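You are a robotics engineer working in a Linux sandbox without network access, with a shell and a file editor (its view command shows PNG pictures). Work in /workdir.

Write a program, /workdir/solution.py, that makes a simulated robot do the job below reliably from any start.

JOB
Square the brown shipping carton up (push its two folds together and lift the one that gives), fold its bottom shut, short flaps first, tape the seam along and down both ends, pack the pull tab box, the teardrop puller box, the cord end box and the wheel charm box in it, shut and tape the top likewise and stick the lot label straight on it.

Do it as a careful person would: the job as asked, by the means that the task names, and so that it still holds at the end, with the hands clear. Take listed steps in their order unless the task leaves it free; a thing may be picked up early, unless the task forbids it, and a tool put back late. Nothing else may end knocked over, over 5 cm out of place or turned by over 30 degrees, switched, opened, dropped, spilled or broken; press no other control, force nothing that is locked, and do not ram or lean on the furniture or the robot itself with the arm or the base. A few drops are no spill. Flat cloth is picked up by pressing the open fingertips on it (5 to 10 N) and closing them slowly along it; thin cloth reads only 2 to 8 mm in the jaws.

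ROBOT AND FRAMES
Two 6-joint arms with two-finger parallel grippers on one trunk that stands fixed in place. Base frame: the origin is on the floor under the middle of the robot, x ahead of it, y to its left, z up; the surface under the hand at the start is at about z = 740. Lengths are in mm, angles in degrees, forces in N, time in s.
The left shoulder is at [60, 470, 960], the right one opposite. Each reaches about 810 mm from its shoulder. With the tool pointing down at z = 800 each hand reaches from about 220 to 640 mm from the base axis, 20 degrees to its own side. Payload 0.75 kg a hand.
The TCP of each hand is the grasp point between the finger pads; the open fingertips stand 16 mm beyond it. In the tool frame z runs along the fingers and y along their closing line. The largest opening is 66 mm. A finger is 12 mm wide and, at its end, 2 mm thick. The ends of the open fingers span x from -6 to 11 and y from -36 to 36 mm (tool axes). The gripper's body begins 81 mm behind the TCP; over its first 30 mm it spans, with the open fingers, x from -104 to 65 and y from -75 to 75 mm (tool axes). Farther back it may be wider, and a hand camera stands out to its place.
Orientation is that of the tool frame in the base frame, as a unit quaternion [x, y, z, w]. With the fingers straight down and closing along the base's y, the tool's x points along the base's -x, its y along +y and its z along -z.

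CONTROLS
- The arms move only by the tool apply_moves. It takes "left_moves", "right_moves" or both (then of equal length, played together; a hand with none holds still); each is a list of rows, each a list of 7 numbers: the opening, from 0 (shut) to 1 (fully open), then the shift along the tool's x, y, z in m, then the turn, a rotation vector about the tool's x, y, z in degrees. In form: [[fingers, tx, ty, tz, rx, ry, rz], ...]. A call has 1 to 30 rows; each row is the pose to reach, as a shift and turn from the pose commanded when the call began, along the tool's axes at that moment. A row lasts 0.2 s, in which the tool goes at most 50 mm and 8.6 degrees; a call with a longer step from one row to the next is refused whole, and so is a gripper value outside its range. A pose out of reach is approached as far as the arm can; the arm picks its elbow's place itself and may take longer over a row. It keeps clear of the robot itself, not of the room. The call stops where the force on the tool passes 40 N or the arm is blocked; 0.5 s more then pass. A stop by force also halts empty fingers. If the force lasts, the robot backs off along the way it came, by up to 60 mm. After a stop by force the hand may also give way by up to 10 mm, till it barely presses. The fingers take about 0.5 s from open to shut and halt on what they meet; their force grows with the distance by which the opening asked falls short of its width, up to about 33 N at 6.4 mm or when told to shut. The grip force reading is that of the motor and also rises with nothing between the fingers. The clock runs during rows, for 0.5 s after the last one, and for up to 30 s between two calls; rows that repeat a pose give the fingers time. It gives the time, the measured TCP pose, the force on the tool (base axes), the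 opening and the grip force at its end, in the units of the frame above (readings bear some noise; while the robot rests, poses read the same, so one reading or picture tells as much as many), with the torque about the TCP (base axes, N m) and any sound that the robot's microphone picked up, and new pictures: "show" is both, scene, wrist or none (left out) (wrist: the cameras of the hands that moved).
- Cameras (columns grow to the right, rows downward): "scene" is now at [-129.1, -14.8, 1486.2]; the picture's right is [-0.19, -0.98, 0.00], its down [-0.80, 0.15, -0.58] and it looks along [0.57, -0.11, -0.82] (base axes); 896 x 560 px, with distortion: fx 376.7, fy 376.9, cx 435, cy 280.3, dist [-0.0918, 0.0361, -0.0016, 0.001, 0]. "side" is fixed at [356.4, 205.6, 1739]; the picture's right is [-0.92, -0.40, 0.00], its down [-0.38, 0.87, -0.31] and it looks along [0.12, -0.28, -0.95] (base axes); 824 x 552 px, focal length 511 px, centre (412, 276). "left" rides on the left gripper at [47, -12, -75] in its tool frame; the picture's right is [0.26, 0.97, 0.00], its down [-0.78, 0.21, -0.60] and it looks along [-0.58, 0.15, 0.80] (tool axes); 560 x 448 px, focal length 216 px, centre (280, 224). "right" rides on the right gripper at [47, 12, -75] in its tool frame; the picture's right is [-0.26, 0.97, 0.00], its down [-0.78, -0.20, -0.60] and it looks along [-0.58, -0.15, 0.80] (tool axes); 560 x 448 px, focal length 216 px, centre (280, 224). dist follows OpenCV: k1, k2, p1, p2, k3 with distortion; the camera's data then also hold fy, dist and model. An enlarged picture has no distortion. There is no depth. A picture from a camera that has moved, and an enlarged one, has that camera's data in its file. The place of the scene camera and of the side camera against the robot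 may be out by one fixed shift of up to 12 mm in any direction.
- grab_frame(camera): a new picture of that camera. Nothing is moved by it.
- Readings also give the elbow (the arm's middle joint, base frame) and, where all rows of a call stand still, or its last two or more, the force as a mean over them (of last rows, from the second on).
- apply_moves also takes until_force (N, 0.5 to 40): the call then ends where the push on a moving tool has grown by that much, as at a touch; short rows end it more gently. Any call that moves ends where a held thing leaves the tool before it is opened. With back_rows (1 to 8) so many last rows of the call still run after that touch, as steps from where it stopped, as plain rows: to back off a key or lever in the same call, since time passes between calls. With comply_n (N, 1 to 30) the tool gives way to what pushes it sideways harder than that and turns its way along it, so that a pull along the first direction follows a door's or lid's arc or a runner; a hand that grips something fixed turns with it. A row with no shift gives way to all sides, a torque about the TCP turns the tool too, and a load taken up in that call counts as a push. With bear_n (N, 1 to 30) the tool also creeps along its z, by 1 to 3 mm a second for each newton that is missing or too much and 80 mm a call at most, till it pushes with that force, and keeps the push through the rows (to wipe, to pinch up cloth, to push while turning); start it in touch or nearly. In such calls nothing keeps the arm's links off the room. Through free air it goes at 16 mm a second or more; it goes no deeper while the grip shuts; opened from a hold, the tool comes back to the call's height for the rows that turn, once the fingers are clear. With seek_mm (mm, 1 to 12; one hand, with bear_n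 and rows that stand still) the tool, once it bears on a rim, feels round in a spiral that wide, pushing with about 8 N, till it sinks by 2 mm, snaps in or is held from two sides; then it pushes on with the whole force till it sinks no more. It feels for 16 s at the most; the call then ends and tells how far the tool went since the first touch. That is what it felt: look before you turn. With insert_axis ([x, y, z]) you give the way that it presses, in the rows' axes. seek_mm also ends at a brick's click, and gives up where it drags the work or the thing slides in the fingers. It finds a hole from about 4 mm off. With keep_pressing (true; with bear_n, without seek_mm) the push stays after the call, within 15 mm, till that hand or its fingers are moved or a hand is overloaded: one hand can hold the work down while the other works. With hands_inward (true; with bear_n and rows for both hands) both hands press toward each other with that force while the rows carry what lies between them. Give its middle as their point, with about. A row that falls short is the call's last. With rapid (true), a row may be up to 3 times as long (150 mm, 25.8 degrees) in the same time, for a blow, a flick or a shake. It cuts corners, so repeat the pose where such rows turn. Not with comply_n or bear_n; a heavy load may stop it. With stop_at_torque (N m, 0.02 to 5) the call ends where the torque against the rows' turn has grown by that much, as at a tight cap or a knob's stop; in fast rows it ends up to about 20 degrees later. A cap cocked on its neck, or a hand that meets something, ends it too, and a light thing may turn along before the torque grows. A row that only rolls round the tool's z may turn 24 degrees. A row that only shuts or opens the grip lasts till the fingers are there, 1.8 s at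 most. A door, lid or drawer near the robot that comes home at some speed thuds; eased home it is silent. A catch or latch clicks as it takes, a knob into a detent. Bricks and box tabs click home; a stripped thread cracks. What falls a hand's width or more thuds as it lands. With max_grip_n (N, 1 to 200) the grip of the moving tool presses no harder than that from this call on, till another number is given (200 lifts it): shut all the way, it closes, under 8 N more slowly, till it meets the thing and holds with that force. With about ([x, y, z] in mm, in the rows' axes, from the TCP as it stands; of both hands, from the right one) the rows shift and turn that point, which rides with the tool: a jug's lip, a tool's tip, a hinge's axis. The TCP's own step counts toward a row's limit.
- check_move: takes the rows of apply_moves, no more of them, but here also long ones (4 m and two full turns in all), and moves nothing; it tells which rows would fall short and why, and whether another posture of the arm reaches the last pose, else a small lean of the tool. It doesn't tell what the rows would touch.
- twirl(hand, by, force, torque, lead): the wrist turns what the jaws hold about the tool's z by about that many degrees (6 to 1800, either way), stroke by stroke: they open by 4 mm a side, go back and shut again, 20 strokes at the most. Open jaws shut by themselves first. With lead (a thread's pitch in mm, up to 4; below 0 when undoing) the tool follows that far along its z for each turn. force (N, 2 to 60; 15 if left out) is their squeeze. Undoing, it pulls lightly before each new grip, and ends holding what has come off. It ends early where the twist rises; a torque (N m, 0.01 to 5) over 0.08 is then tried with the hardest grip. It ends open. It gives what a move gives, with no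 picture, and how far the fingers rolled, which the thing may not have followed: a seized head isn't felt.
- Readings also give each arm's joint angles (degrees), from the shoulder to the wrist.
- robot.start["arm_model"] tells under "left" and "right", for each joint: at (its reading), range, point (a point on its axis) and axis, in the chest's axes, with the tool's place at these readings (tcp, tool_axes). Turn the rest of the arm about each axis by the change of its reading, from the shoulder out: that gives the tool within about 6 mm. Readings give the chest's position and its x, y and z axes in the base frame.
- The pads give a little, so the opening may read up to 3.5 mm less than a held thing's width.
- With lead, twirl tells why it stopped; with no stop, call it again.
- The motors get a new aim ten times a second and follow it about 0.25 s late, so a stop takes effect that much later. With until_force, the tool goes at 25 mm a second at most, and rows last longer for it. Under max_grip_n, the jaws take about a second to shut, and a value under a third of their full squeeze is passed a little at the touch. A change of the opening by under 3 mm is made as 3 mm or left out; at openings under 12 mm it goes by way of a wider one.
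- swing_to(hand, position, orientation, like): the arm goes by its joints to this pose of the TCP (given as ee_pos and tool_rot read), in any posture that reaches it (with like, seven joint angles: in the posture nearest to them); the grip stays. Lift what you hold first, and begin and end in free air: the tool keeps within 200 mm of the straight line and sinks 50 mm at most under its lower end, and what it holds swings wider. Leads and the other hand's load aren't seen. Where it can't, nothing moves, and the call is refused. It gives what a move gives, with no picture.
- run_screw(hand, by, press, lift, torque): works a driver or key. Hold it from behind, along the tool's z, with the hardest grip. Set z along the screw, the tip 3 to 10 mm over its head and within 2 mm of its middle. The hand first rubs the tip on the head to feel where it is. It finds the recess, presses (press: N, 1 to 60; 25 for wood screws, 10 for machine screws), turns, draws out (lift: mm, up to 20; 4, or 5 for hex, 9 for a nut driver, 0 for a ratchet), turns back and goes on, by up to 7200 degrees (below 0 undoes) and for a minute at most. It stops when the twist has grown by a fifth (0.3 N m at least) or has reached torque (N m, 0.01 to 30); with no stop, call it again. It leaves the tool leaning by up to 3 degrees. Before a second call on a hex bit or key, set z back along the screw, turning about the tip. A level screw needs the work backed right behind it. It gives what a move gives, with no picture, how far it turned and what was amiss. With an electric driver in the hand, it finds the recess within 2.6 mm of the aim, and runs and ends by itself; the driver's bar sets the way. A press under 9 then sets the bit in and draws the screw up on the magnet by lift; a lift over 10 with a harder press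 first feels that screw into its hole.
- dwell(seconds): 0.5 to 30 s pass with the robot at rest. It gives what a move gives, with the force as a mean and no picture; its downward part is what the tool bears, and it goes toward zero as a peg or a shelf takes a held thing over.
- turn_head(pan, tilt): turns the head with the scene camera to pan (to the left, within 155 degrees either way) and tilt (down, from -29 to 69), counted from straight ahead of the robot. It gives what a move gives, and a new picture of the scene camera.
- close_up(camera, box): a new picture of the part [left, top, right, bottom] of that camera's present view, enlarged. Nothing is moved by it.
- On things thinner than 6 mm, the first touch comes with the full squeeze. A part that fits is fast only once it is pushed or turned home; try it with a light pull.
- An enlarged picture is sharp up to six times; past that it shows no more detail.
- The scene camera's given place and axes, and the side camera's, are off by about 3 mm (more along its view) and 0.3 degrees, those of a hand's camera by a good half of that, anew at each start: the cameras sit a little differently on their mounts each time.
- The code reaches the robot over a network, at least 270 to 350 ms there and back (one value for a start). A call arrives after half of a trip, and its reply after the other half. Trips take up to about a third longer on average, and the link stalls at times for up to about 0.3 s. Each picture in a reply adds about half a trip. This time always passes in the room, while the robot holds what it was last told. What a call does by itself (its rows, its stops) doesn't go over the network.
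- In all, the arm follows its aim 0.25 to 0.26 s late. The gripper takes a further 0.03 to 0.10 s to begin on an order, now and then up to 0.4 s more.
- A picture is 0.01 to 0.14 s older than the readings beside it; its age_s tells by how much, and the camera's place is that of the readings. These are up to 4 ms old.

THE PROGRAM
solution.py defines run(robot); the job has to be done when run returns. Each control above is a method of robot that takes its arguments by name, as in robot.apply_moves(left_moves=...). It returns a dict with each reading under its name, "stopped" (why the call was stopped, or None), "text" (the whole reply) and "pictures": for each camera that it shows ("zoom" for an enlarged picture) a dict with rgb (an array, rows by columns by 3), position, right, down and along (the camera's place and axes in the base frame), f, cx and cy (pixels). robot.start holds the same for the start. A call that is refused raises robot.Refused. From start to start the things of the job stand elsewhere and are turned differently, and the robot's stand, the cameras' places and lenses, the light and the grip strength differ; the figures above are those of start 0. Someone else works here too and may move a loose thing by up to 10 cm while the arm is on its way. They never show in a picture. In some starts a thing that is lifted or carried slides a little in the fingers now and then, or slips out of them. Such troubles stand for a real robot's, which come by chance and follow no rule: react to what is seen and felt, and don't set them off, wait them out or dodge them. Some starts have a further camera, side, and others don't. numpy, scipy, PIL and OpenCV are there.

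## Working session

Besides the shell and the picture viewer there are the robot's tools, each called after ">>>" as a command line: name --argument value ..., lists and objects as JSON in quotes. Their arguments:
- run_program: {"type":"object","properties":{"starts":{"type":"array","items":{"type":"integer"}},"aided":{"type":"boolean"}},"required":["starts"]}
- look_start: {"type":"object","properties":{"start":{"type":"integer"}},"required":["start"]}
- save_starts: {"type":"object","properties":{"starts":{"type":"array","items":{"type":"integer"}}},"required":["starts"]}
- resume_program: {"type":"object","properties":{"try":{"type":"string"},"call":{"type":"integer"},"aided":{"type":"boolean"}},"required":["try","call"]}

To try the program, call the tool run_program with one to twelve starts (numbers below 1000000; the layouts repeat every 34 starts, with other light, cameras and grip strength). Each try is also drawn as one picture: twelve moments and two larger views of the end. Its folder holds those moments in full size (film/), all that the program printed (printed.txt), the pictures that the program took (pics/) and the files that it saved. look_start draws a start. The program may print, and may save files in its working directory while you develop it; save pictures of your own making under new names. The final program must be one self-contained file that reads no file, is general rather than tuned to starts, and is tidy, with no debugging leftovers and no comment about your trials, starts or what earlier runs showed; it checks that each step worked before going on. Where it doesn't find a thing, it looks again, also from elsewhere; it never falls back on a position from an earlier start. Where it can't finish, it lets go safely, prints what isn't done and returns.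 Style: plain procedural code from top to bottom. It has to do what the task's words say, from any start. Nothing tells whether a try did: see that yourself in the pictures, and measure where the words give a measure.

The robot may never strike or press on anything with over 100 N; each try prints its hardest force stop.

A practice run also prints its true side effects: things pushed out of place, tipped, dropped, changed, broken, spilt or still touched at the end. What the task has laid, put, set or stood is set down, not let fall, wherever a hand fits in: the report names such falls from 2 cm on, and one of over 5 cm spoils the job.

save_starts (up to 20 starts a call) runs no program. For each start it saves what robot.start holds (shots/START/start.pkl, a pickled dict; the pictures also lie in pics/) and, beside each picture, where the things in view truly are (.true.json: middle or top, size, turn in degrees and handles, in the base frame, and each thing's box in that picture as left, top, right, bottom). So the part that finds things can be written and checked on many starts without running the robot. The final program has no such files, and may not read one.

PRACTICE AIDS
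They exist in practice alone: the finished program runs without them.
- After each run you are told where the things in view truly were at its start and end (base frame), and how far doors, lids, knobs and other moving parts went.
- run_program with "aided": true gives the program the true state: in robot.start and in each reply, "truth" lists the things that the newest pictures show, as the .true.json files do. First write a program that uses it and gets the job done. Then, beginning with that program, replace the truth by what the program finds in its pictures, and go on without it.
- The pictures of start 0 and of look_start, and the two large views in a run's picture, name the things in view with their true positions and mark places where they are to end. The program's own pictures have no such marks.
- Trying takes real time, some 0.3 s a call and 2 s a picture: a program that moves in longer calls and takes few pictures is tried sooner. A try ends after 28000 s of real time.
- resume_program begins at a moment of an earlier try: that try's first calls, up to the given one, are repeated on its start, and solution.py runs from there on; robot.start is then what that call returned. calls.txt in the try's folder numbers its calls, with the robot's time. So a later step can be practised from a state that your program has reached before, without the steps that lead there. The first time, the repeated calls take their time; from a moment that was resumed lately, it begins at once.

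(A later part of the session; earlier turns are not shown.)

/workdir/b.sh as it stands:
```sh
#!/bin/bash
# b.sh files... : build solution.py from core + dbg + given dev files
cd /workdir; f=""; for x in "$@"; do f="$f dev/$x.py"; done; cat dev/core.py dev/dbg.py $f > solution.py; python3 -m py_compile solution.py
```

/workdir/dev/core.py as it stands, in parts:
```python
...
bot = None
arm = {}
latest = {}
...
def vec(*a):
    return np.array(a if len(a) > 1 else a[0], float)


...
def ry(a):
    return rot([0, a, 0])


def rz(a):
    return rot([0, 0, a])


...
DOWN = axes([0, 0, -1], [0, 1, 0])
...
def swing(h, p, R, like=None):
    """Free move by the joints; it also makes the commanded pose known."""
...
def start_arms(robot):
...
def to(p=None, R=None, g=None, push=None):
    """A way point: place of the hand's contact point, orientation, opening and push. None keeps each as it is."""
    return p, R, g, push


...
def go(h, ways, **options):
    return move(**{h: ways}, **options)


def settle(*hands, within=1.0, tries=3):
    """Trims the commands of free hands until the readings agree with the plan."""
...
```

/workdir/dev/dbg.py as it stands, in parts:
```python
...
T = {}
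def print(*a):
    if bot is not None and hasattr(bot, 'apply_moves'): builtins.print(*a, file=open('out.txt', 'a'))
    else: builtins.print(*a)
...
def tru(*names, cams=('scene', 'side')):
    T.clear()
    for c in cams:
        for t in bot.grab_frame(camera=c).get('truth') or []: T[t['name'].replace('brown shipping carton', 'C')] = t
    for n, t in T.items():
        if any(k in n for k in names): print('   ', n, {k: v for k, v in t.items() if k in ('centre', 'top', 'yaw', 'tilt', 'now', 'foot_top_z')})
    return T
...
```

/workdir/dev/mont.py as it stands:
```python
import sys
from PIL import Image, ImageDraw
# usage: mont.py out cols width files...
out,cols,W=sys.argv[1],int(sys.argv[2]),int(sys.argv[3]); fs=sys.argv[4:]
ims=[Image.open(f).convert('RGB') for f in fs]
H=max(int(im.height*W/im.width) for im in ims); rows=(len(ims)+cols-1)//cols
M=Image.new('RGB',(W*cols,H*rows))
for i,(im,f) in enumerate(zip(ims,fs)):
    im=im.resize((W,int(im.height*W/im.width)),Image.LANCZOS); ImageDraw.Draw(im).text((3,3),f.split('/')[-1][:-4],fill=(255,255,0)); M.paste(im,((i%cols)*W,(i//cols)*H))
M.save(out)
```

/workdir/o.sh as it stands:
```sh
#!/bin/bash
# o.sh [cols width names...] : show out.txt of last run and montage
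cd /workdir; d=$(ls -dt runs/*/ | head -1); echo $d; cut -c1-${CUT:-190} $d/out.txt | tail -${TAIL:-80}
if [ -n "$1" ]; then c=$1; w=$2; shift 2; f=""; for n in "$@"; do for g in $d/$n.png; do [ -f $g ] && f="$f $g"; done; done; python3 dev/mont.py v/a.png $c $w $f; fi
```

>>> run_program --starts '[29]' --aided true

```text
start 29: the program ran to its end; ended at 98 s after 98 calls; force stops 0; side effects: lot carton left is still touched; tape gun is still touched; picture: runs/024_start29/film.png
truly, at the start (base frame, mm): pull tab box middle [355.0, 142.0, 757.0], turned -127.0 degrees; brown shipping carton inside top [474.0, -34.0, 818.0], turned -92.0 degrees; teardrop puller box middle [342.0, 263.0, 757.0], turned 54.0 degrees; cord end box middle [557.0, 146.0, 757.0], turned -133.0 degrees; wheel charm box middle [495.0, 263.0, 757.0], turned 129.0 degrees; lot label middle [654.0, 215.0, 815.0], turned -90.0 degrees; brown shipping carton left bottom flap middle [435.0, 2.0, 748.0], turned to 0.0 degrees (shut 90.0, open 0.0); brown shipping carton front bottom flap middle [430.0, -33.0, 742.0], turned to 0.0 degrees (shut 90.0, open 0.0); brown shipping carton back bottom flap middle [425.0, -182.0, 751.0], turned to 0.0 degrees (shut 90.0, open 0.0); brown shipping carton right bottom flap middle [428.0, -218.0, 744.0], turned to -0.0 degrees (shut 90.0, open 0.0); brown shipping carton left wall middle [515.0, 0.0, 748.0], turned to 2.0 degrees (shut 90.0, open 0.0); brown shipping carton back wall middle [509.0, -185.0, 751.0], turned to 178.0 degrees (shut 90.0, open 0.0); brown shipping carton left top flap middle [595.0, -3.0, 748.0], turned to 0.0 degrees (shut 90.0, open 0.0); label feeder middle [680.0, 215.0, 777.0], turned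 -90.0 degrees; brown shipping carton front top flap middle [597.0, -38.0, 742.0], turned to 0.0 degrees (shut 90.0, open 0.0)
truly, at the end (base frame, mm): pull tab box middle [355.0, 142.0, 757.0], turned -127.0 degrees; brown shipping carton inside top [475.0, -32.0, 818.0], turned -92.0 degrees; teardrop puller box middle [342.0, 263.0, 757.0], turned 54.0 degrees; cord end box middle [557.0, 146.0, 757.0], turned -133.0 degrees; wheel charm box middle [495.0, 263.0, 757.0], turned 129.0 degrees; lot label middle [654.0, 215.0, 815.0], turned -90.0 degrees; brown shipping carton left wall middle [516.0, 1.0, 748.0], turned to 2.0 degrees (shut 90.0, open 0.0); red tape gun middle [614.0, -203.0, 915.0], turned 133.0 degrees; brown shipping carton left bottom flap middle [436.0, 4.0, 748.0], turned to 0.0 degrees (shut 90.0, open 0.0); brown shipping carton left top flap middle [595.0, -1.0, 748.0], turned to 0.0 degrees (shut 90.0, open 0.0); brown shipping carton front bottom flap middle [430.0, -31.0, 742.0], turned to 0.1 degrees (shut 90.0, open 0.0); brown shipping carton front top flap middle [598.0, -37.0, 742.0], turned to 0.0 degrees (shut 90.0, open 0.0); brown shipping carton back wall middle [509.0, -183.0, 751.0], turned to 178.0 degrees (shut 90.0, open 0.0); brown shipping carton back bottom flap middle [425.0, -180.0, 751.0], turned to 0.0 degrees (shut 90.0, open 0.0); brown shipping carton back top flap middle [593.0, -187.0, 751.0], turned to 0.0 degrees (shut 90.0, open 0.0); brown shipping carton right bottom flap middle [428.0, -216.0, 744.0], turned to -0.0 degrees (shut 90.0, open 0.0)
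truly, parts that move: brown shipping carton left bottom flap turns from 90 (shut) to 0 (open) degrees: 0 at the start, 0 to 0 on the way, 0 at the end; brown shipping carton front bottom flap turns from 90 (shut) to 0 (open) degrees: 0 at the start, 0 to 0.1 on the way, 0.1 at the end; brown shipping carton back bottom flap turns from 90 (shut) to 0 (open) degrees: 0 at the start, 0 to 0 on the way, 0 at the end; brown shipping carton right bottom flap turns from 90 (shut) to 0 (open) degrees: -0 at the start, -0 to -0 on the way, -0 at the end; brown shipping carton left wall turns from 90 (shut) to 0 (open) degrees: 2 at the start, 2 to 2 on the way, 2 at the end; brown shipping carton back wall turns from 90 (shut) to 0 (open) degrees: 178 at the start, 178 to 178 on the way, 178 at the end; brown shipping carton left top flap turns from 90 (shut) to 0 (open) degrees: 0 at the start, 0 to 0 on the way, 0 at the end; brown shipping carton front top flap turns from 90 (shut) to 0 (open) degrees: 0 at the start, 0 to 0 on the way, 0 at the end
```

```bash
cd /workdir && CUT=210 TAIL=130 ./o.sh 4 480 g0 g1 g2 g345 g390 g3135 s2 s3 d3 s4 g590 g5120 g5150 s5 s6
```

```text
runs/024_start29/
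{'name': 'red tape gun', 'centre': [507.0, -491.0, 769.0], 'size': [307.0, 125.0, 58.0], 'yaw': 7.0, 'tilt': 0, 'foot_top_z': [740.0, 798.0], 'handles': [[416.0, -519.0, 769.0]]}
   lag left 1.7 [514.4 -16.6 758.7] [-16.9  11.9   4.7]
   lag left 5.2 [515.6 -17.6 754.2] [-17.   13.6   7.8]
   lag left 12.9 [517.9 -19.9 753.9] [-13.1  11.   12. ]
 t=16 r aim [ 467.5 -514.3  767. ] err [-0.1 -0.1  0.2] rot [ 0.1  0.  -0.5] F [ 2.9 -0.2  4.1] w 65.9 J [ -6.2  31.3 105.4   0.1  43.4 -12.8]
 t=17 r aim [ 467.5 -514.3  767. ] err [-0.2 -0.2 -0. ] rot [0.2 0.  0.1] F [1.3 0.4 5.1] w 22.6
 t=21 r aim [ 467.5 -514.3  869. ] err [1.9 0.7 0.9] rot [ 0.3 -0.1 -0.8] F [  1.8   0.1 -12.4] w 21.9
[-0.19, -0.05, 0.03]
      red tape gun {'centre': [514.0, -494.0, 851.0], 'size': [307.0, 125.0, 58.0], 'yaw': 4.0, 'tilt': 30, 'foot_top_z': [745.0, 957.0], 'handles': [[434.0, -517.0, 896.0]]}
 t=24 r aim [ 400. -400. 1020.] err [4.8 4.5 4.3] rot [ 1.8 -0.3 -0.5] F [12.5 -1.2 -4.6] w 21.7 J [-11.6   1.8 107.   45.9  84.8 -28.4]
 t=27 r aim [ 597.6 -218.4  882. ] err [1.1 2.2 6.8] rot [ 1.2  0.2 -0.7] F [-10.4  -1.1  -1.1] w 21.9 J [  8.8  24.  109.4  98.7  82.7 -14. ]
[-0.49, 0.22, -0.12]
      red tape gun {'centre': [520.0, -202.0, 1013.0], 'size': [307.0, 125.0, 58.0], 'yaw': 37.0, 'tilt': 113, 'foot_top_z': [892.0, 1134.0], 'handles': [[442.0, -253.0, 1033.0]]}
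 t=33 r aim [ 597.6 -218.4  802. ] err [0.7 0.1 2. ] rot [ 0.1 -0.3 -0. ] F [-12.   -0.7  -1.3] w 21.9 J [ 6.8 38.4 89.  95.5 83.1 21.9]
[-0.18, 0.24, -0.32]
      red tape gun {'centre': [586.0, -205.0, 962.0], 'size': [307.0, 125.0, 58.0], 'yaw': 54.0, 'tilt': 126, 'foot_top_z': [815.0, 1109.0], 'handles': [[529.0, -260.0, 1015.0]]}
20 t=38 r aim [ 597.6 -218.4  782. ] err [ 1.4 -0.5  4.8] rot [ 0.3 -0.4  0.1] F [-4.3  0.1  0.3] w 21.9
[-0.48, 0.21, -0.1]
12 t=39 r aim [ 597.6 -218.4  774. ] err [ 0.9 -0.7  4.3] rot [ 0.3 -0.1 -0.1] F [-10.   -1.1   1.1] w 21.9
[-0.46, 0.23, -0.12]
6 t=40 r aim [ 597.6 -218.4  768. ] err [ 2.6 -0.7  5.4] rot [ 0.4 -0.5 -0.3] F [-7.7 -1.3  0.9] w 21.9
[-0.54, 0.23, -0.12]
0 t=41 r aim [ 597.6 -218.4  762. ] err [ 2.3 -0.2  6. ] rot [ 0.4 -0.5 -0.1] F [-5.5 -0.2  0.2] w 21.9
[-0.52, 0.23, -0.19]
-4 t=42 r aim [ 597.6 -218.4  758. ] err [ 1.5 -0.4  2.9] rot [ 0.4 -0.1 -0.3] F [-12.1  -0.6   1.4] w 21.9
[-0.52, 0.22, -0.17]
-8 t=43 r aim [ 597.6 -218.4  754. ] err [ 2.4 -0.4  4.6] rot [ 0.4 -0.3 -0.3] F [-9.3 -0.2  0.6] w 21.9
[-0.56, 0.22, -0.16]
-12 t=44 r aim [ 597.6 -218.4  750. ] err [ 2.4 -0.3  4.9] rot [ 0.5 -0.3 -0.4] F [-8.4 -0.7  1.2] w 21.9
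[-0.52, 0.22, -0.07]
      red tape gun {'centre': [588.0, -207.0, 912.0], 'size': [307.0, 125.0, 58.0], 'yaw': 54.0, 'tilt': 126, 'foot_top_z': [765.0, 1059.0], 'handles': [[531.0, -262.0, 965.0]]}
15 t=48 r aim [ 582.6 -217.9  750. ] err [-1.   1.3  0.5] rot [0.2 0.1 0. ] F [ 14.1   1.2 -13.9] w 21.9
[-0.41, 0.24, -0.03]
30 t=50 r aim [ 567.7 -217.4  750. ] err [0.2 1.1 1.3] rot [ 0.5 -0.2 -0.1] F [ 13.2   1.2 -13. ] w 21.9
[-0.57, 0.23, -0.15]
45 t=51 r aim [ 552.7 -216.9  750. ] err [ 0.6  1.6 -0.1] rot [ 0.6 -0.  -0.1] F [ 12.4   2.4 -14. ] w 21.9
[-0.53, 0.29, -0.14]
      red tape gun {'centre': [543.0, -203.0, 906.0], 'size': [307.0, 125.0, 58.0], 'yaw': 54.0, 'tilt': 126, 'foot_top_z': [758.0, 1053.0], 'handles': [[487.0, -257.0, 959.0]]}
60 t=54 r aim [ 537.7 -216.3  750. ] err [-1.   2.  -0.2] rot [ 0.8  0.3 -0. ] F [ 12.1   1.8 -14.6] w 21.9
[-0.53, 0.22, -0.12]
75 t=55 r aim [ 522.7 -215.8  750. ] err [-1.2  1.7  0.1] rot [ 0.7  0.3 -0.1] F [ 11.1   0.5 -14.4] w 21.9
[-0.21, 0.21, 0.13]
90 t=57 r aim [ 507.7 -215.3  750. ] err [0.2 1.2 1.4] rot [ 0.8  0.1 -0.2] F [ 11.6   0.3 -14.9] w 21.9
[-0.15, 0.24, 0.15]
      red tape gun {'centre': [500.0, -201.0, 906.0], 'size': [307.0, 125.0, 58.0], 'yaw': 53.0, 'tilt': 126, 'foot_top_z': [758.0, 1054.0], 'handles': [[443.0, -255.0, 960.0]]}
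105 t=59 r aim [ 492.7 -214.8  750. ] err [-0.3  2.   1.9] rot [ 0.7  0.1 -0.3] F [ 10.9   1.5 -15.3] w 21.9
[-0.26, 0.22, 0.1]
120 t=61 r aim [ 477.7 -214.2  750. ] err [-0.7  2.3  0.9] rot [ 0.7  0.6 -0.2] F [  9.5   1.8 -14.3] w 21.9
[-0.55, 0.22, -0.05]
135 t=62 r aim [ 462.7 -213.7  750. ] err [0.6 2.4 0.8] rot [ 0.6  0.3 -0.2] F [  8.3   1.1 -14.3] w 21.9
[-0.48, 0.22, -0.05]
      red tape gun {'centre': [456.0, -197.0, 903.0], 'size': [307.0, 125.0, 58.0], 'yaw': 53.0, 'tilt': 125, 'foot_top_z': [754.0, 1052.0], 'handles': [[399.0, -251.0, 957.0]]}
 t=70 r aim [ 447.7 -213.2  792. ] err [-0.2  2.  -0.9] rot [ 0.6  0.4 -0.5] F [  9.2   1.2 -13.1] w 21.9
      C {'centre': [514.0, -34.0, 742.0], 'size': [220.0, 91.0, 4.0], 'yaw': -92.0, 'tilt': 0, 'foot_top_z': [740.0, 743.0]}
      red tape gun {'centre': [440.0, -197.0, 945.0], 'size': [307.0, 125.0, 58.0], 'yaw': 53.0, 'tilt': 125, 'foot_top_z': [796.0, 1093.0], 'handles': [[383.0, -250.0, 999.0]]}
70 t=74 r aim [ 447.7 -213.2  792. ] err [1.1 1.9 2.3] rot [ 0.7  0.1 -0.8] F [-8.6 -1.6  0.9] w 21.9
[0.1, 0.15, 0.05] None
80 t=75 r aim [ 447.7 -213.2  792. ] err [3.3 2.5 4.3] rot [ 0.7  0.  -0.8] F [-10.9  -0.8   0.8] w 21.9
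[-0.07, 0.13, -0.09] None
90 t=76 r aim [ 447.7 -213.2  792. ] err [2.7 4.7 4.8] rot [ 1.2  0.3 -0.8] F [-10.3  -0.4   0.2] w 21.9
[-0.2, 0.09, -0.19] None
      red tape gun {'centre': [519.0, -199.0, 948.0], 'size': [307.0, 125.0, 58.0], 'yaw': 85.0, 'tilt': 132, 'foot_top_z': [813.0, 1083.0], 'handles': [[496.0, -259.0, 1018.0]]}
100 t=80 r aim [ 447.7 -213.2  792. ] err [3.3 6.2 5.4] rot [ 1.5 -0.  -0.7] F [-11.9  -0.5   0.5] w 21.9
[-0.26, 0.03, -0.19] None
110 t=81 r aim [ 447.7 -213.2  792. ] err [3.5 5.8 6.7] rot [ 1.5 -0.  -0.8] F [-12.4  -1.3   1.2] w 21.9
[-0.12, -0.03, 0.1] None
120 t=82 r aim [ 447.7 -213.2  792. ] err [2.8 6.3 6.5] rot [ 1.6 -0.1 -0.8] F [-13.7  -0.2   0.3] w 21.9
[-0.28, -0.03, -0.39] None
      red tape gun {'centre': [580.0, -200.0, 909.0], 'size': [307.0, 125.0, 58.0], 'yaw': 114.0, 'tilt': 126, 'foot_top_z': [766.0, 1053.0], 'handles': [[596.0, -266.0, 975.0]]}
130 t=86 r aim [ 447.7 -213.2  802. ] err [2.9 5.8 7.3] rot [ 1.9 -0.  -0.6] F [-15.8  -0.5   0.9] w 21.9
[-0.26, -0.05, -0.36] None
140 t=87 r aim [ 447.7 -213.2  812. ] err [3.3 4.6 6.6] rot [ 1.9 -0.2 -0.8] F [-17.4  -1.    0.9] w 21.9
[-0.31, -0.14, -0.35] None
150 t=88 r aim [ 447.7 -213.2  822. ] err [2.7 4.4 7.3] rot [ 2.1 -0.2 -0.6] F [-19.2  -1.9   2. ] w 21.9
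[-0.19, -0.18, -0.23] None
      red tape gun {'centre': [612.0, -201.0, 873.0], 'size': [307.0, 125.0, 58.0], 'yaw': 130.0, 'tilt': 112, 'foot_top_z': [760.0, 986.0], 'handles': [[661.0, -270.0, 917.0]]}
160 t=92 r aim [ 447.7 -213.2  832. ] err [0.7 3.8 6.5] rot [ 2.1 -0.3 -0.5] F [-19.6  -2.    3.8] w 21.9
[-0.34, -0.22, -0.1] None
 t=96 r aim [ 447.7 -213.2  892. ] err [3.  2.3 4.6] rot [ 2.3  0.2 -0.6] F [ 25.1   1.9 -13.9] w 21.9
      red tape gun {'centre': [614.0, -203.0, 914.0], 'size': [307.0, 125.0, 58.0], 'yaw': 133.0, 'tilt': 106, 'foot_top_z': [821.0, 1008.0], 'handles': [[671.0, -271.0, 947.0]]}
time: 96.3
left_ee_pos: [517.5, -5.3, 766.8]
left_tool_rot: [0.041, 0.947, -0.32, 0.014]
left_wrist_force: [0.5, -2.6, 15.8]
left_torque: [-0.15, 0.12, 0.08]
left_gripper_width: 0.0
left_gripper_force: 25.2
left_joint angles: [37.7, 65.4, 0.0, 45.1, 37.9, 51.3, 13.2]
left_elbow: [294.9, 288.1, 1030.9]
right_ee_pos: [631.9, -218.2, 927.3]
right_tool_rot: [-0.685, -0.103, -0.139, 0.707]
right_wrist_force: [25.1, 1.9, -13.9]
right_torque: [0.07, -0.25, 0.18]
right_gripper_width: 21.9
right_gripper_force: 32.1
right_joint angles: [5.3, 62.3, 0.0, 52.7, 95.5, 83.7, 134.8]
right_elbow: [352.0, -443.0, 1046.9]
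right joints allow a turn about the tool's z of: [30.0, -310.0]
chest position: [-0.1, 0.0, 959.8]
chest axes: [[1.0, 0.0, 0.0002], [0.0, 1.0, 0.0001], [-0.0002, -0.0001, 1.0]]
head pan, tilt: [17.1, 46.0]
```

View /workdir/v/a.png

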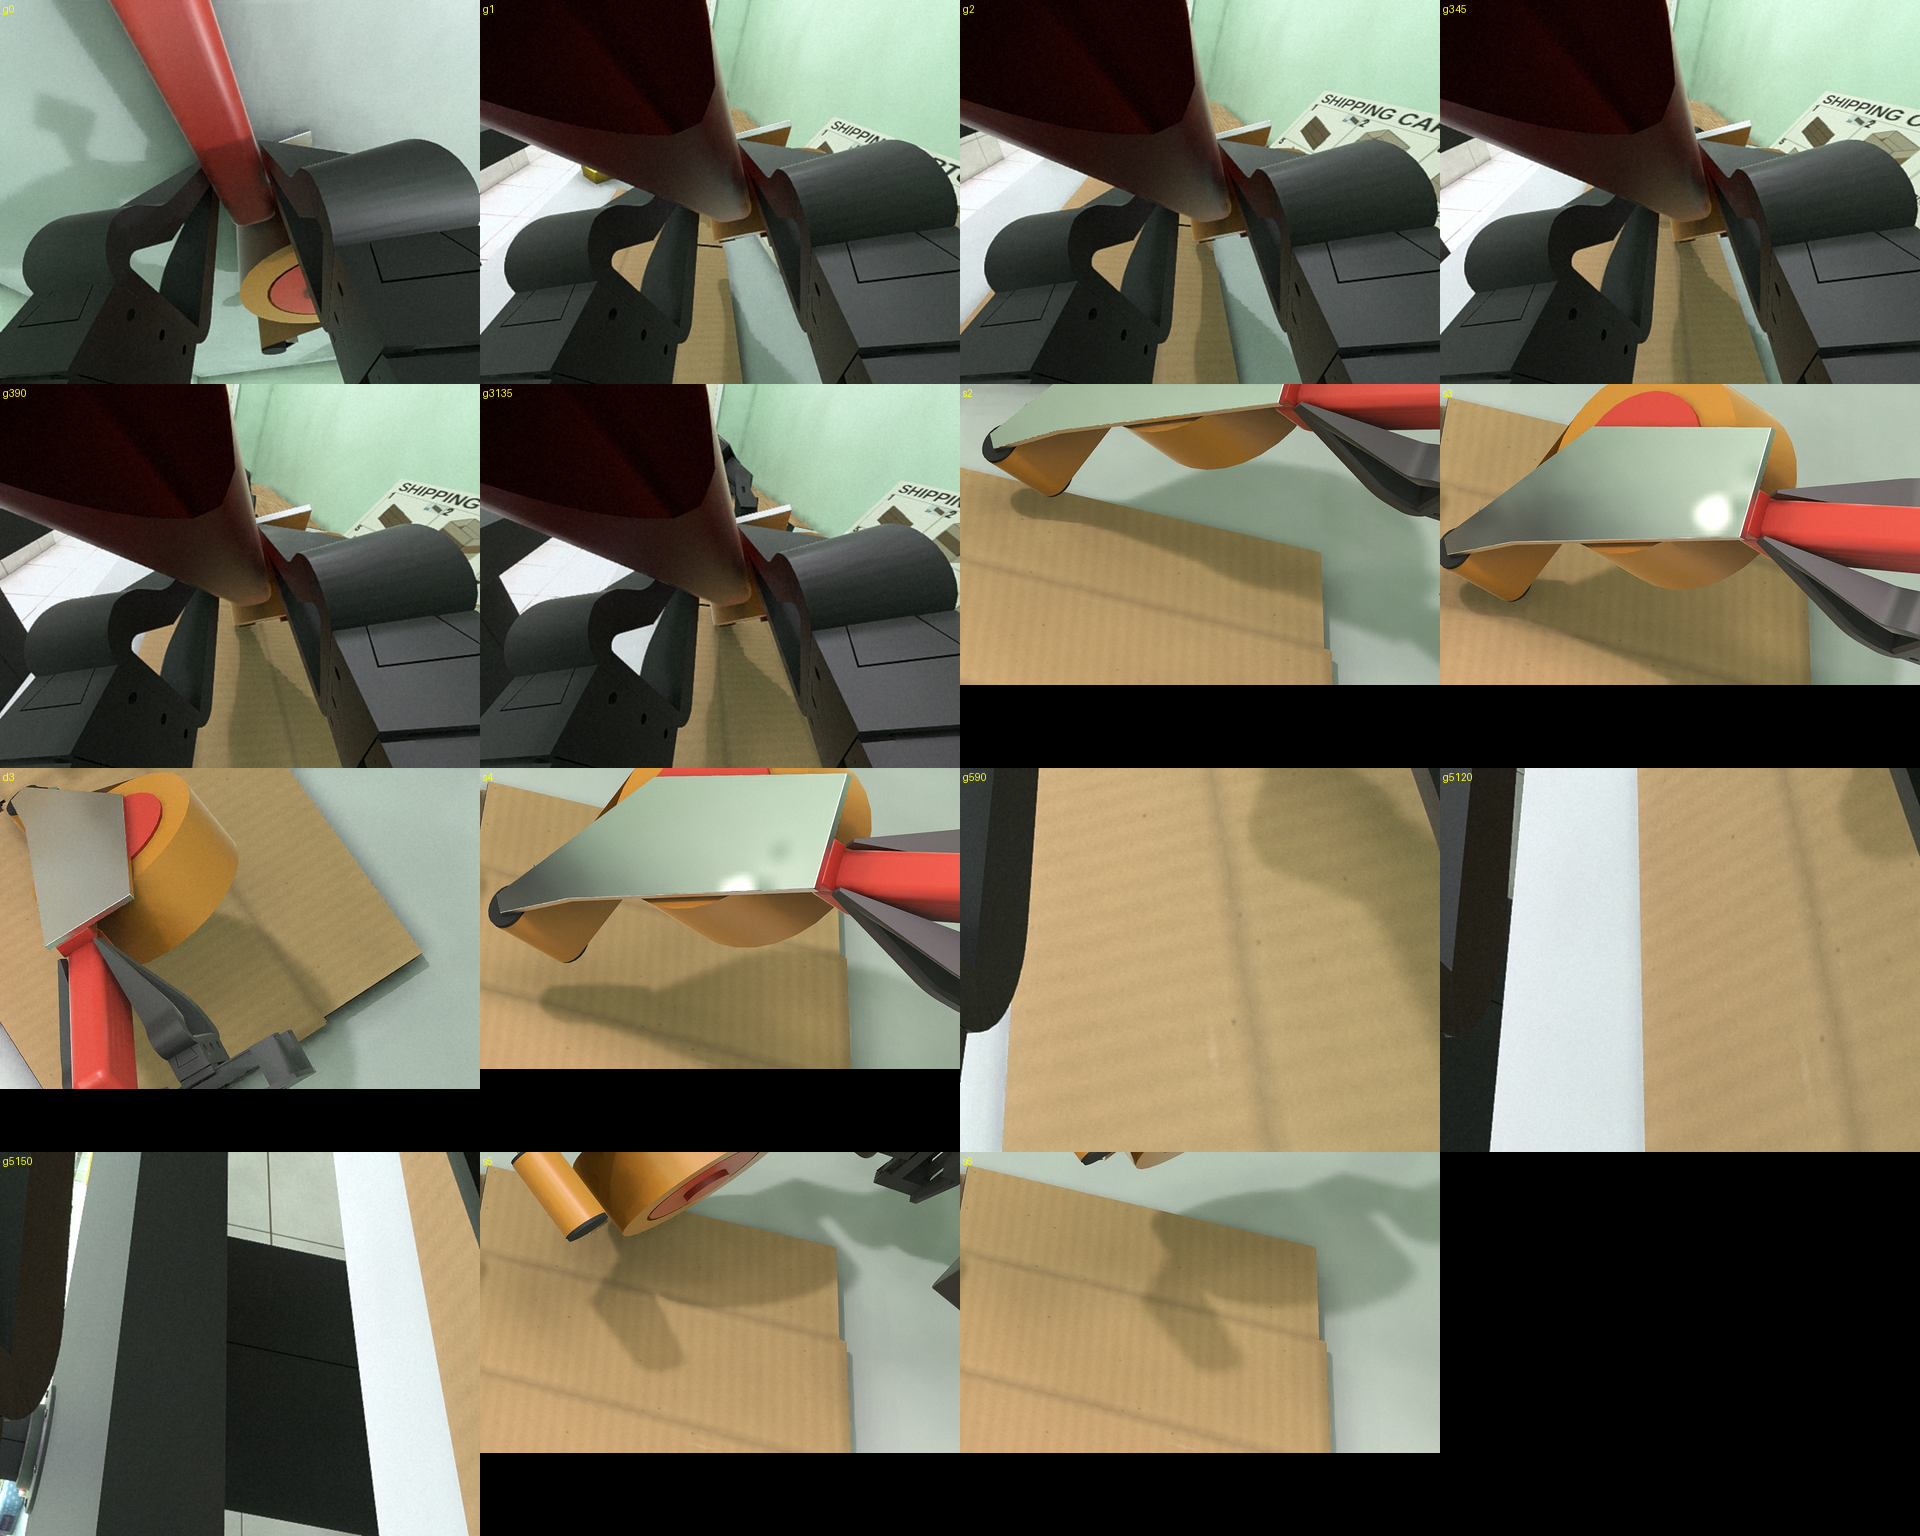

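```bash
cd /workdir && cut -c1-260 runs/007_start4/printed.txt | head -30; python3 dev/mont.py v/a.png 3 640 runs/007_start4/a0.png runs/007_start4/a1.png runs/024_start29/g0.png runs/007_start4/a2.png runs/007_start4/a3.png runs/007_start4/a7.png; grep -n "grip" runs/007_start4/calls.txt | head; head -c 1500 runs/007_start4/calls.txt
```

```text
    red tape gun {'centre': [430.0, -498.0, 769.0], 'yaw': 6.0, 'tilt': 0, 'foot_top_z': [740.0, 798.0]}
{'name': 'red tape gun', 'centre': [430.0, -498.0, 769.0], 'size': [307.0, 125.0, 58.0], 'yaw': 6.0, 'tilt': 0, 'foot_top_z': [740.0, 798.0], 'handles': [[339.0, -526.0, 769.0]]}
 t=7.8 r cmd [ 389.7 -516.3  771. ] err [ 1.9  4.  -0.1] rot [ 1.2 -0.3 -0.5] F [ 2.4 -1.   4.9] w 66.0 gf 0.1 J [ -7.9  21.2 124.4   2.   34.3 -15.2] stop None
 t=9.8 r cmd [ 389.7 -516.3  771. ] err [ 1.3  3.8 -0.8] rot [ 1.1 -0.4 -0.7] F [ 0.2 -1.5  5.2] w 21.8 gf 33.1 J [ -8.   21.3 124.6   2.   34.  -15. ] stop None
 t=12.9 r cmd [ 389.7 -516.3  849. ] err [ -8.5   5.5 -15.1] rot [ 1.5  2.1 -0.1] F [  0.8   0.5 -13.2] w 21.7 gf 33.0 J [ -8.   11.3 122.9   1.6  48.2 -14.9] stop None
    red tape gun {'centre': [420.0, -489.0, 830.0], 'yaw': 6.0, 'tilt': 4, 'foot_top_z': [789.0, 871.0]}
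 t=19.2 r cmd [ 390. -400. 1000.] err [ -3.1  -2.6 -13.7] rot [ 0.4  1.9 -0.3] F [  3.5   0.  -11.6] w 21.7 gf 33.2 J [ 11.2  -1.9 106.5   0.8  77.1 -78.7] stop None
    red tape gun {'centre': [370.0, -361.0, 983.0], 'yaw': 90.0, 'tilt': 3, 'foot_top_z': [945.0, 1021.0]}
 t=26.1 r cmd [ 420. -330. 1030.] err [-0.8 -0.3 -1.8] rot [ 1.8  1.  -0.2] F [ 1.1 -0.2  2. ] w 21.7 gf 32.6 J [  41.3   -6.7  147.8 -130.9   61.3  -26.6] stop None
    red tape gun {'centre': [420.0, -342.0, 985.0], 'yaw': 31.0, 'tilt': 92, 'foot_top_z': [829.0, 1141.0]}
 t=31.7 r cmd [ 420. -200. 1030.] err [-1.2 -3.6 -2.3] rot [ 2.3  0.9 -0.3] F [-3.5 -8.4 -1.3] w 21.7 gf 32.8 J [  59.3    8.6  127.7 -112.5   68.8  -97.3] stop None
    red tape gun {'centre': [420.0, -243.0, 1018.0], 'yaw': -86.0, 'tilt': 90, 'foot_top_z': [884.0, 1153.0]}
1 4.3 s apply_moves
2 4.7 s grab_frame
3 5.2 s grab_frame
4 7.8 s apply_moves
5 8.1 s grab_frame
6 9.8 s apply_moves
7 10.2 s grab_frame
8 12.9 s apply_moves
9 13.2 s grab_frame
10 13.7 s grab_frame
11 14.4 s grab_frame
12 15.1 s grab_frame
13 15.6 s close_up
14 19.2 s apply_moves
15 19.6 s grab_frame
16 20.0 s grab_frame
17 26.1 s apply_moves
18 26.4 s grab_frame
19 26.9 s grab_frame
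20 27.4 s grab_frame
21 28.0 s close_up
22 31.7 s apply_moves
23 32.0 s grab_frame
24 32.5 s grab_frame
25 33.0 s grab_frame
26 33.7 s grab_frame
27 34.2 s close_up
```

View /workdir/v/a.png

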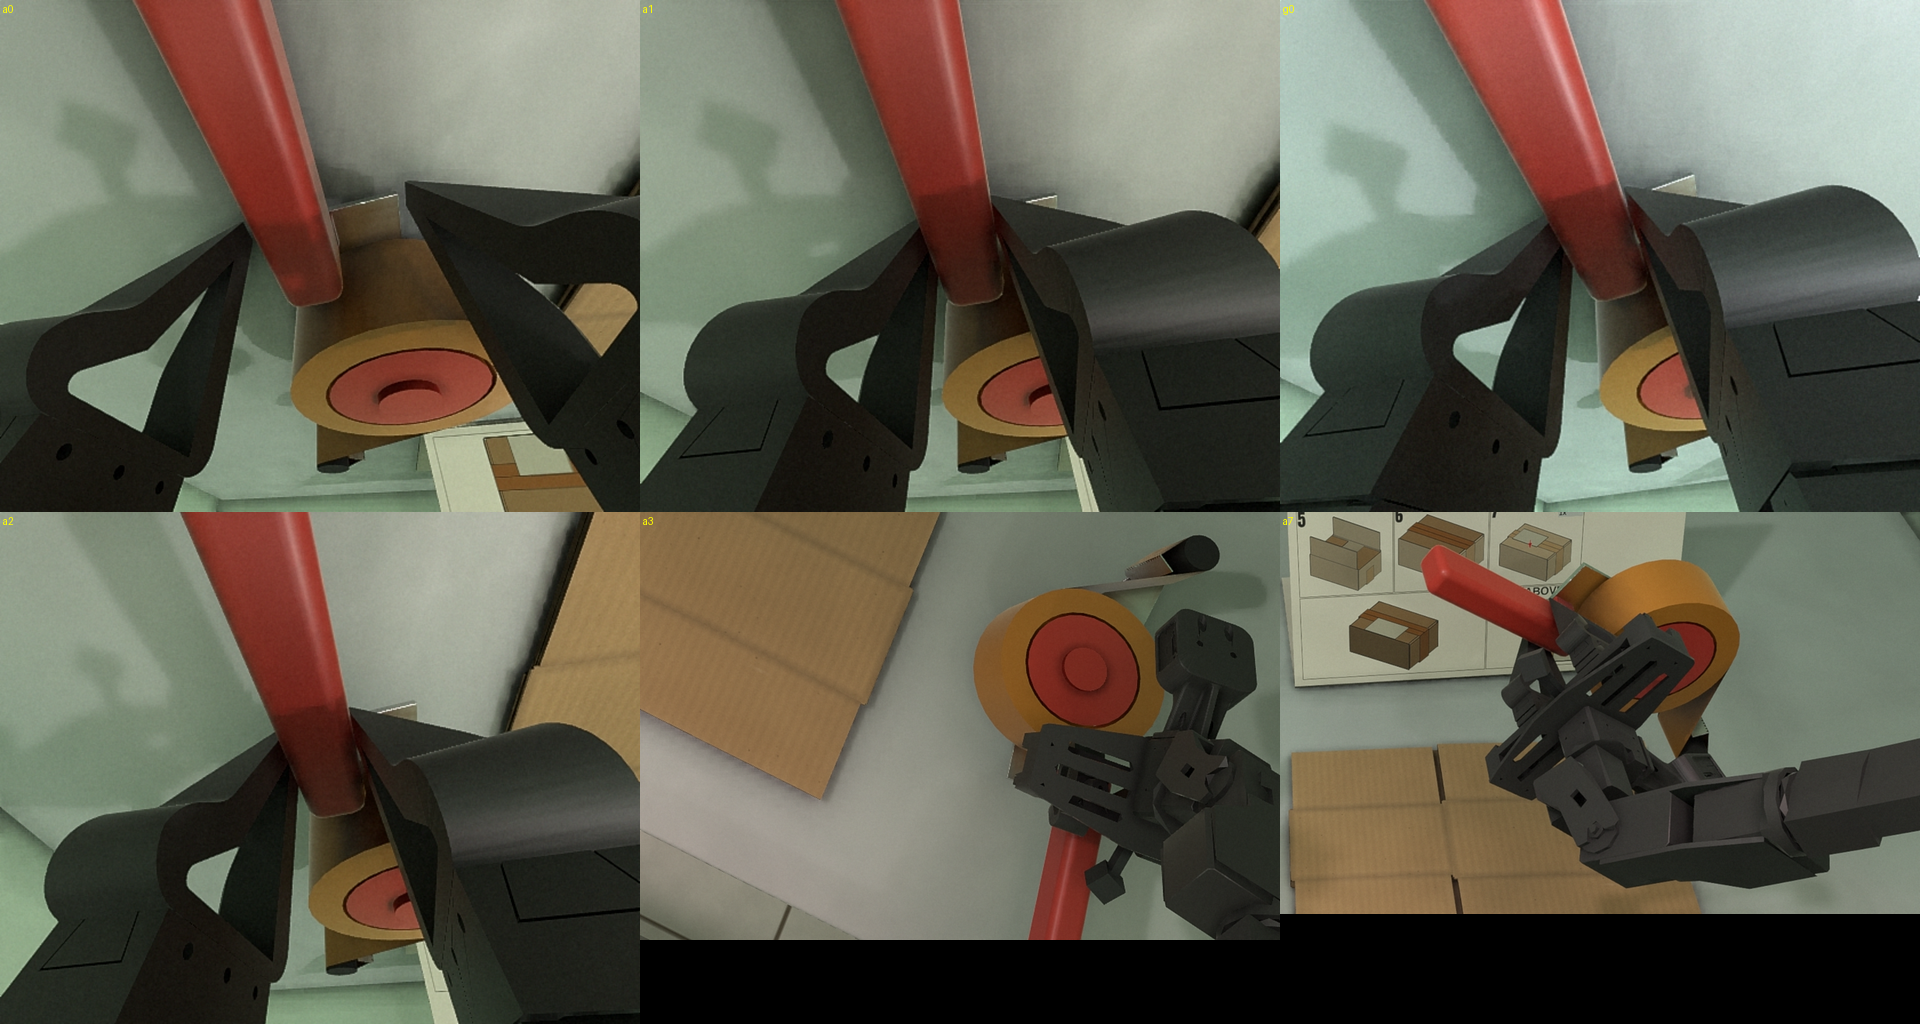

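```bash
cd /workdir && cat > dev/e10.py <<'E'
def run(robot):
    start_arms(robot)
    swing('left',[300,300,1000],DOWN); swing('right',[300,-400,1000],DOWN)
    a=arm['right']; a['contact']=vec(2.5,0,0)
    for x,z,ps,dy in [(-42,-2,0,0),(-42,3,0,0),(-42,-8,0,0),(-42,8,0,0),(-34,0,0,0),(-34,0,0,4),(-34,0,0,-4),(-34,0,20,0),(-34,0,-20,0),(-34,-8,0,0),(-55,0,0,0),(-42,0,0,0)]:
        g=tru()['red tape gun']; G=rz(g['yaw']); o=vec(g['centre']); P=o+G@vec(x,-18.3,z); R=G@rz(dy)@ry(-ps)@DOWN
        go('right',[to(P+[0,0,60],R,.65),to(P+[0,0,25]),to(P)],step=20); settle('right',tries=1)
        go('right',[to(g=0),to(),to(),to()]); w=a['width']; g1=tru()['red tape gun']
        a['load']=3.6; a['load_at']=vec(-70,25,0)
        go('right',to(P+[0,0,50]),step=10); g2=tru()['red tape gun']; w2=a['width']
        bot.dwell(seconds=3); g3=tru()['red tape gun']
        print((x,z,ps,dy),'w',w,w2,latest['right_gripper_force'],'shift',G.T@(vec(g1['centre'])-o),g1['yaw']-g['yaw'],'tilt',g2['tilt'],g3['tilt'],'yaw',g3['yaw']-g['yaw'],'z',g3['centre'][2])
        a['load']=0
        go('right',to(P),step=10); go('right',[to(g=.65),to(),to()]); go('right',to(P+[0,0,60]),step=20)
E
./b.sh e10
```

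```text
(no output)
```

>>> run_program --starts '[29,4]' --aided true

```text
start 29: the program ran to its end; ended at 231 s after 193 calls; force stops 0; side effects: none; picture: runs/025_start29/film.png
truly, at the start (base frame, mm): pull tab box middle [355.0, 142.0, 757.0], turned -127.0 degrees; brown shipping carton inside top [474.0, -34.0, 818.0], turned -92.0 degrees; teardrop puller box middle [342.0, 263.0, 757.0], turned 54.0 degrees; cord end box middle [557.0, 146.0, 757.0], turned -133.0 degrees; wheel charm box middle [495.0, 263.0, 757.0], turned 129.0 degrees; lot label middle [654.0, 215.0, 815.0], turned -90.0 degrees; brown shipping carton left bottom flap middle [435.0, 2.0, 748.0], turned to 0.0 degrees (shut 90.0, open 0.0); brown shipping carton front bottom flap middle [430.0, -33.0, 742.0], turned to 0.0 degrees (shut 90.0, open 0.0); brown shipping carton back bottom flap middle [425.0, -182.0, 751.0], turned to 0.0 degrees (shut 90.0, open 0.0); brown shipping carton right bottom flap middle [428.0, -218.0, 744.0], turned to -0.0 degrees (shut 90.0, open 0.0); brown shipping carton left wall middle [515.0, 0.0, 748.0], turned to 2.0 degrees (shut 90.0, open 0.0); brown shipping carton back wall middle [509.0, -185.0, 751.0], turned to 178.0 degrees (shut 90.0, open 0.0); brown shipping carton left top flap middle [595.0, -3.0, 748.0], turned to 0.0 degrees (shut 90.0, open 0.0); label feeder middle [680.0, 215.0, 777.0], turned -90.0 degrees; brown shipping carton front top flap middle [597.0, -38.0, 742.0], turned to 0.0 degrees (shut 90.0, open 0.0)
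truly, at the end (base frame, mm): pull tab box middle [355.0, 142.0, 757.0], turned -127.0 degrees; brown shipping carton inside top [474.0, -34.0, 818.0], turned -92.0 degrees; teardrop puller box middle [342.0, 263.0, 757.0], turned 54.0 degrees; cord end box middle [557.0, 146.0, 757.0], turned -133.0 degrees; wheel charm box middle [495.0, 263.0, 757.0], turned 129.0 degrees; lot label middle [654.0, 215.0, 815.0], turned -90.0 degrees; red tape gun middle [524.0, -588.0, 769.0], turned -56.0 degrees; brown shipping carton right bottom flap middle [428.0, -218.0, 744.0], turned to -0.0 degrees (shut 90.0, open 0.0); brown shipping carton back wall middle [509.0, -185.0, 751.0], turned to 178.0 degrees (shut 90.0, open 0.0); brown shipping carton back bottom flap middle [425.0, -182.0, 751.0], turned to 0.0 degrees (shut 90.0, open 0.0); brown shipping carton back top flap middle [592.0, -188.0, 751.0], turned to 0.0 degrees (shut 90.0, open 0.0); brown shipping carton left bottom flap middle [435.0, 2.0, 748.0], turned to 0.0 degrees (shut 90.0, open 0.0); brown shipping carton front bottom flap middle [430.0, -33.0, 742.0], turned to 0.0 degrees (shut 90.0, open 0.0); brown shipping carton left wall middle [515.0, 0.0, 748.0], turned to 2.0 degrees (shut 90.0, open 0.0)
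truly, parts that move: brown shipping carton left bottom flap turns from 90 (shut) to 0 (open) degrees: 0 at the start, 0 to 0 on the way, 0 at the end; brown shipping carton front bottom flap turns from 90 (shut) to 0 (open) degrees: 0 at the start, 0 to 0 on the way, 0 at the end; brown shipping carton back bottom flap turns from 90 (shut) to 0 (open) degrees: 0 at the start, 0 to 0 on the way, 0 at the end; brown shipping carton right bottom flap turns from 90 (shut) to 0 (open) degrees: -0 at the start, -0 to -0 on the way, -0 at the end; brown shipping carton left wall turns from 90 (shut) to 0 (open) degrees: 2 at the start, 2 to 2 on the way, 2 at the end; brown shipping carton back wall turns from 90 (shut) to 0 (open) degrees: 178 at the start, 178 to 178 on the way, 178 at the end; brown shipping carton left top flap turns from 90 (shut) to 0 (open) degrees: 0 at the start, 0 to 0 on the way, 0 at the end; brown shipping carton front top flap turns from 90 (shut) to 0 (open) degrees: 0 at the start, 0 to 0 on the way, 0 at the end

start 4: the program ran to its end; ended at 249 s after 190 calls; force stops 0; side effects: none; picture: runs/025_start4/film.png
truly, at the start (base frame, mm): brown shipping carton middle [439.0, -120.0, 742.0], turned -91.0 degrees; pull tab box middle [327.0, 118.0, 757.0], turned 171.0 degrees; brown shipping carton inside top [399.0, -120.0, 818.0], turned -91.0 degrees; teardrop puller box middle [356.0, 240.0, 757.0], turned 120.0 degrees; cord end box middle [472.0, 70.0, 757.0], turned 18.0 degrees; wheel charm box middle [484.0, 258.0, 757.0], turned -24.0 degrees; lot label middle [587.0, 166.0, 815.0], turned -90.0 degrees; brown shipping carton left bottom flap middle [359.0, -84.0, 748.0], turned to 0.0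 degrees (shut 90.0, open 0.0); brown shipping carton front bottom flap middle [355.0, -119.0, 742.0], turned to 0.0 degrees (shut 90.0, open 0.0); label feeder middle [613.0, 167.0, 777.0], turned -90.0 degrees; brown shipping carton left wall middle [439.0, -85.0, 748.0], turned to 2.0 degrees (shut 90.0, open 0.0); brown shipping carton back bottom flap middle [354.0, -269.0, 751.0], turned to 0.0 degrees (shut 90.0, open 0.0); brown shipping carton left top flap middle [519.0, -86.0, 748.0], turned to 0.0 degrees (shut 90.0, open 0.0); brown shipping carton front top flap middle [523.0, -121.0, 742.0], turned to 0.0 degrees (shut 90.0, open 0.0); brown shipping carton back wall middle [437.0, -270.0, 751.0], turned to 178.0 degrees (shut 90.0, open 0.0)
truly, at the end (base frame, mm): brown shipping carton middle [439.0, -120.0, 742.0], turned -91.0 degrees; pull tab box middle [327.0, 118.0, 757.0], turned 171.0 degrees; brown shipping carton inside top [399.0, -120.0, 818.0], turned -91.0 degrees; teardrop puller box middle [356.0, 240.0, 757.0], turned 120.0 degrees; cord end box middle [472.0, 70.0, 757.0], turned 18.0 degrees; wheel charm box middle [484.0, 258.0, 757.0], turned -24.0 degrees; lot label middle [587.0, 166.0, 815.0], turned -90.0 degrees; red tape gun middle [450.0, -498.0, 769.0], turned 13.0 degrees; brown shipping carton right wall middle [437.0, -305.0, 744.0], turned to 2.0 degrees (shut 90.0, open 0.0); brown shipping carton right bottom flap middle [357.0, -305.0, 744.0], turned to -0.0 degrees (shut 90.0, open 0.0); brown shipping carton back wall middle [437.0, -270.0, 751.0], turned to 178.0 degrees (shut 90.0, open 0.0); brown shipping carton back bottom flap middle [354.0, -269.0, 751.0], turned to 0.0 degrees (shut 90.0, open 0.0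); brown shipping carton back top flap middle [521.0, -271.0, 751.0], turned to 0.0 degrees (shut 90.0, open 0.0); label feeder middle [613.0, 167.0, 777.0], turned -90.0 degrees; brown shipping carton front bottom flap middle [355.0, -119.0, 742.0], turned to 0.0 degrees (shut 90.0, open 0.0); brown shipping carton front top flap middle [523.0, -121.0, 742.0], turned to 0.0 degrees (shut 90.0, open 0.0)
truly, parts that move: brown shipping carton left bottom flap turns from 90 (shut) to 0 (open) degrees: 0 at the start, 0 to 0 on the way, 0 at the end; brown shipping carton front bottom flap turns from 90 (shut) to 0 (open) degrees: 0 at the start, 0 to 0 on the way, 0 at the end; brown shipping carton left wall turns from 90 (shut) to 0 (open) degrees: 2 at the start, 2 to 2 on the way, 2 at the end; brown shipping carton back bottom flap turns from 90 (shut) to 0 (open) degrees: 0 at the start, 0 to 0 on the way, 0 at the end; brown shipping carton left top flap turns from 90 (shut) to 0 (open) degrees: 0 at the start, 0 to 0 on the way, 0 at the end; brown shipping carton front top flap turns from 90 (shut) to 0 (open) degrees: 0 at the start, 0 to 0 on the way, 0 at the end; brown shipping carton back wall turns from 90 (shut) to 0 (open) degrees: 178 at the start, 178 to 178 on the way, 178 at the end; brown shipping carton back top flap turns from 90 (shut) to 0 (open) degrees: 0 at the start, 0 to 0 on the way, 0 at the end
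```

```bash
cd /workdir && for d in $(ls -dt runs/*/ | head -2); do echo $d; cat $d/out.txt; done
```

```text
runs/025_start4/
(-42, -2, 0, 0) w 21.8 21.8 33.4 shift [-0.1 -1.   0. ] 1.0 tilt 10 16 yaw 0.0 z 808.0
(-42, 3, 0, 0) w 21.7 21.7 33.1 shift [ 0.9 -1.1  0. ] 0.0 tilt 0 0 yaw 0.0 z 820.0
(-42, -8, 0, 0) w 21.8 22.0 32.9 shift [ 0.7 -2.1  0. ] 1.0 tilt 16 16 yaw 0.0 z 808.0
(-42, 8, 0, 0) w 21.7 21.7 32.8 shift [-0.1 -1.   0. ] 0.0 tilt 1 1 yaw 0.0 z 820.0
(-34, 0, 0, 0) w 21.8 21.7 33.4 shift [ 2.8 -1.5  0. ] 0.0 tilt 2 2 yaw 0.0 z 819.0
(-34, 0, 0, 4) w 22.4 21.8 33.0 shift [0. 0. 0.] 0.0 tilt 9 15 yaw 4.0 z 810.0
(-34, 0, 0, -4) w 22.0 21.7 32.6 shift [ 7.8 -1.8  0. ] 0.0 tilt 3 3 yaw -3.0 z 817.0
(-34, 0, 20, 0) w 21.8 21.8 33.3 shift [-0.2 -1.   0. ] 0.0 tilt 1 1 yaw 0.0 z 820.0
(-34, 0, -20, 0) w 21.8 21.8 33.1 shift [18.  -1.8  0. ] -1.0 tilt 14 14 yaw 0.0 z 804.0
(-34, -8, 0, 0) w 21.8 21.8 33.2 shift [ 7.8 -1.7  0. ] 0.0 tilt 11 16 yaw 0.0 z 807.0
(-55, 0, 0, 0) w 21.7 21.8 33.0 shift [0. 0. 0.] 0.0 tilt 15 15 yaw 0.0 z 805.0
(-42, 0, 0, 0) w 21.7 21.7 32.9 shift [0. 0. 0.] 1.0 tilt 1 1 yaw 0.0 z 819.0
runs/025_start29/
(-42, -2, 0, 0) w 22.6 21.9 30.0 shift [ 0.7 -2.1  0. ] -1.0 tilt 15 16 yaw -5.0 z 810.0
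(-42, 3, 0, 0) w 22.0 21.7 32.3 shift [ 1.8 -6.1  1. ] -3.0 tilt 5 5 yaw -5.0 z 820.0
(-42, -8, 0, 0) w 22.4 21.9 31.8 shift [ 1.1 -0.9  0. ] -1.0 tilt 15 16 yaw -4.0 z 809.0
(-42, 8, 0, 0) w 21.9 21.7 32.6 shift [ 0.8 -4.9  1. ] -3.0 tilt 5 5 yaw -5.0 z 819.0
(-34, 0, 0, 0) w 21.9 21.7 31.0 shift [ 9.2 -3.9  1. ] -3.0 tilt 5 5 yaw -4.0 z 819.0
(-34, 0, 0, 4) w 22.2 21.9 32.1 shift [ 7.3 -2.6  0. ] 1.0 tilt 10 16 yaw 0.0 z 810.0
(-34, 0, 0, -4) w 22.0 21.7 31.6 shift [14.6 -7.3  1. ] -7.0 tilt 9 9 yaw -9.0 z 816.0
(-34, 0, 20, 0) w 23.4 21.9 26.5 shift [-0.1 -5.8  0. ] 2.0 tilt 11 17 yaw -4.0 z 813.0
(-34, 0, -20, 0) w 22.2 21.9 31.5 shift [23.3  1.6  0. ] -2.0 tilt 13 14 yaw -4.0 z 805.0
(-34, -8, 0, 0) w 22.4 22.0 31.9 shift [12.8  0.5  0. ] -1.0 tilt 16 16 yaw -4.0 z 811.0
(-55, 0, 0, 0) w 21.9 21.9 31.9 shift [ 0.8 -4.9  1. ] -3.0 tilt 15 15 yaw -4.0 z 808.0
(-42, 0, 0, 0) w 22.2 21.7 32.2 shift [ 1.  -3.5  1. ] -2.0 tilt 6 6 yaw -5.0 z 817.0
```

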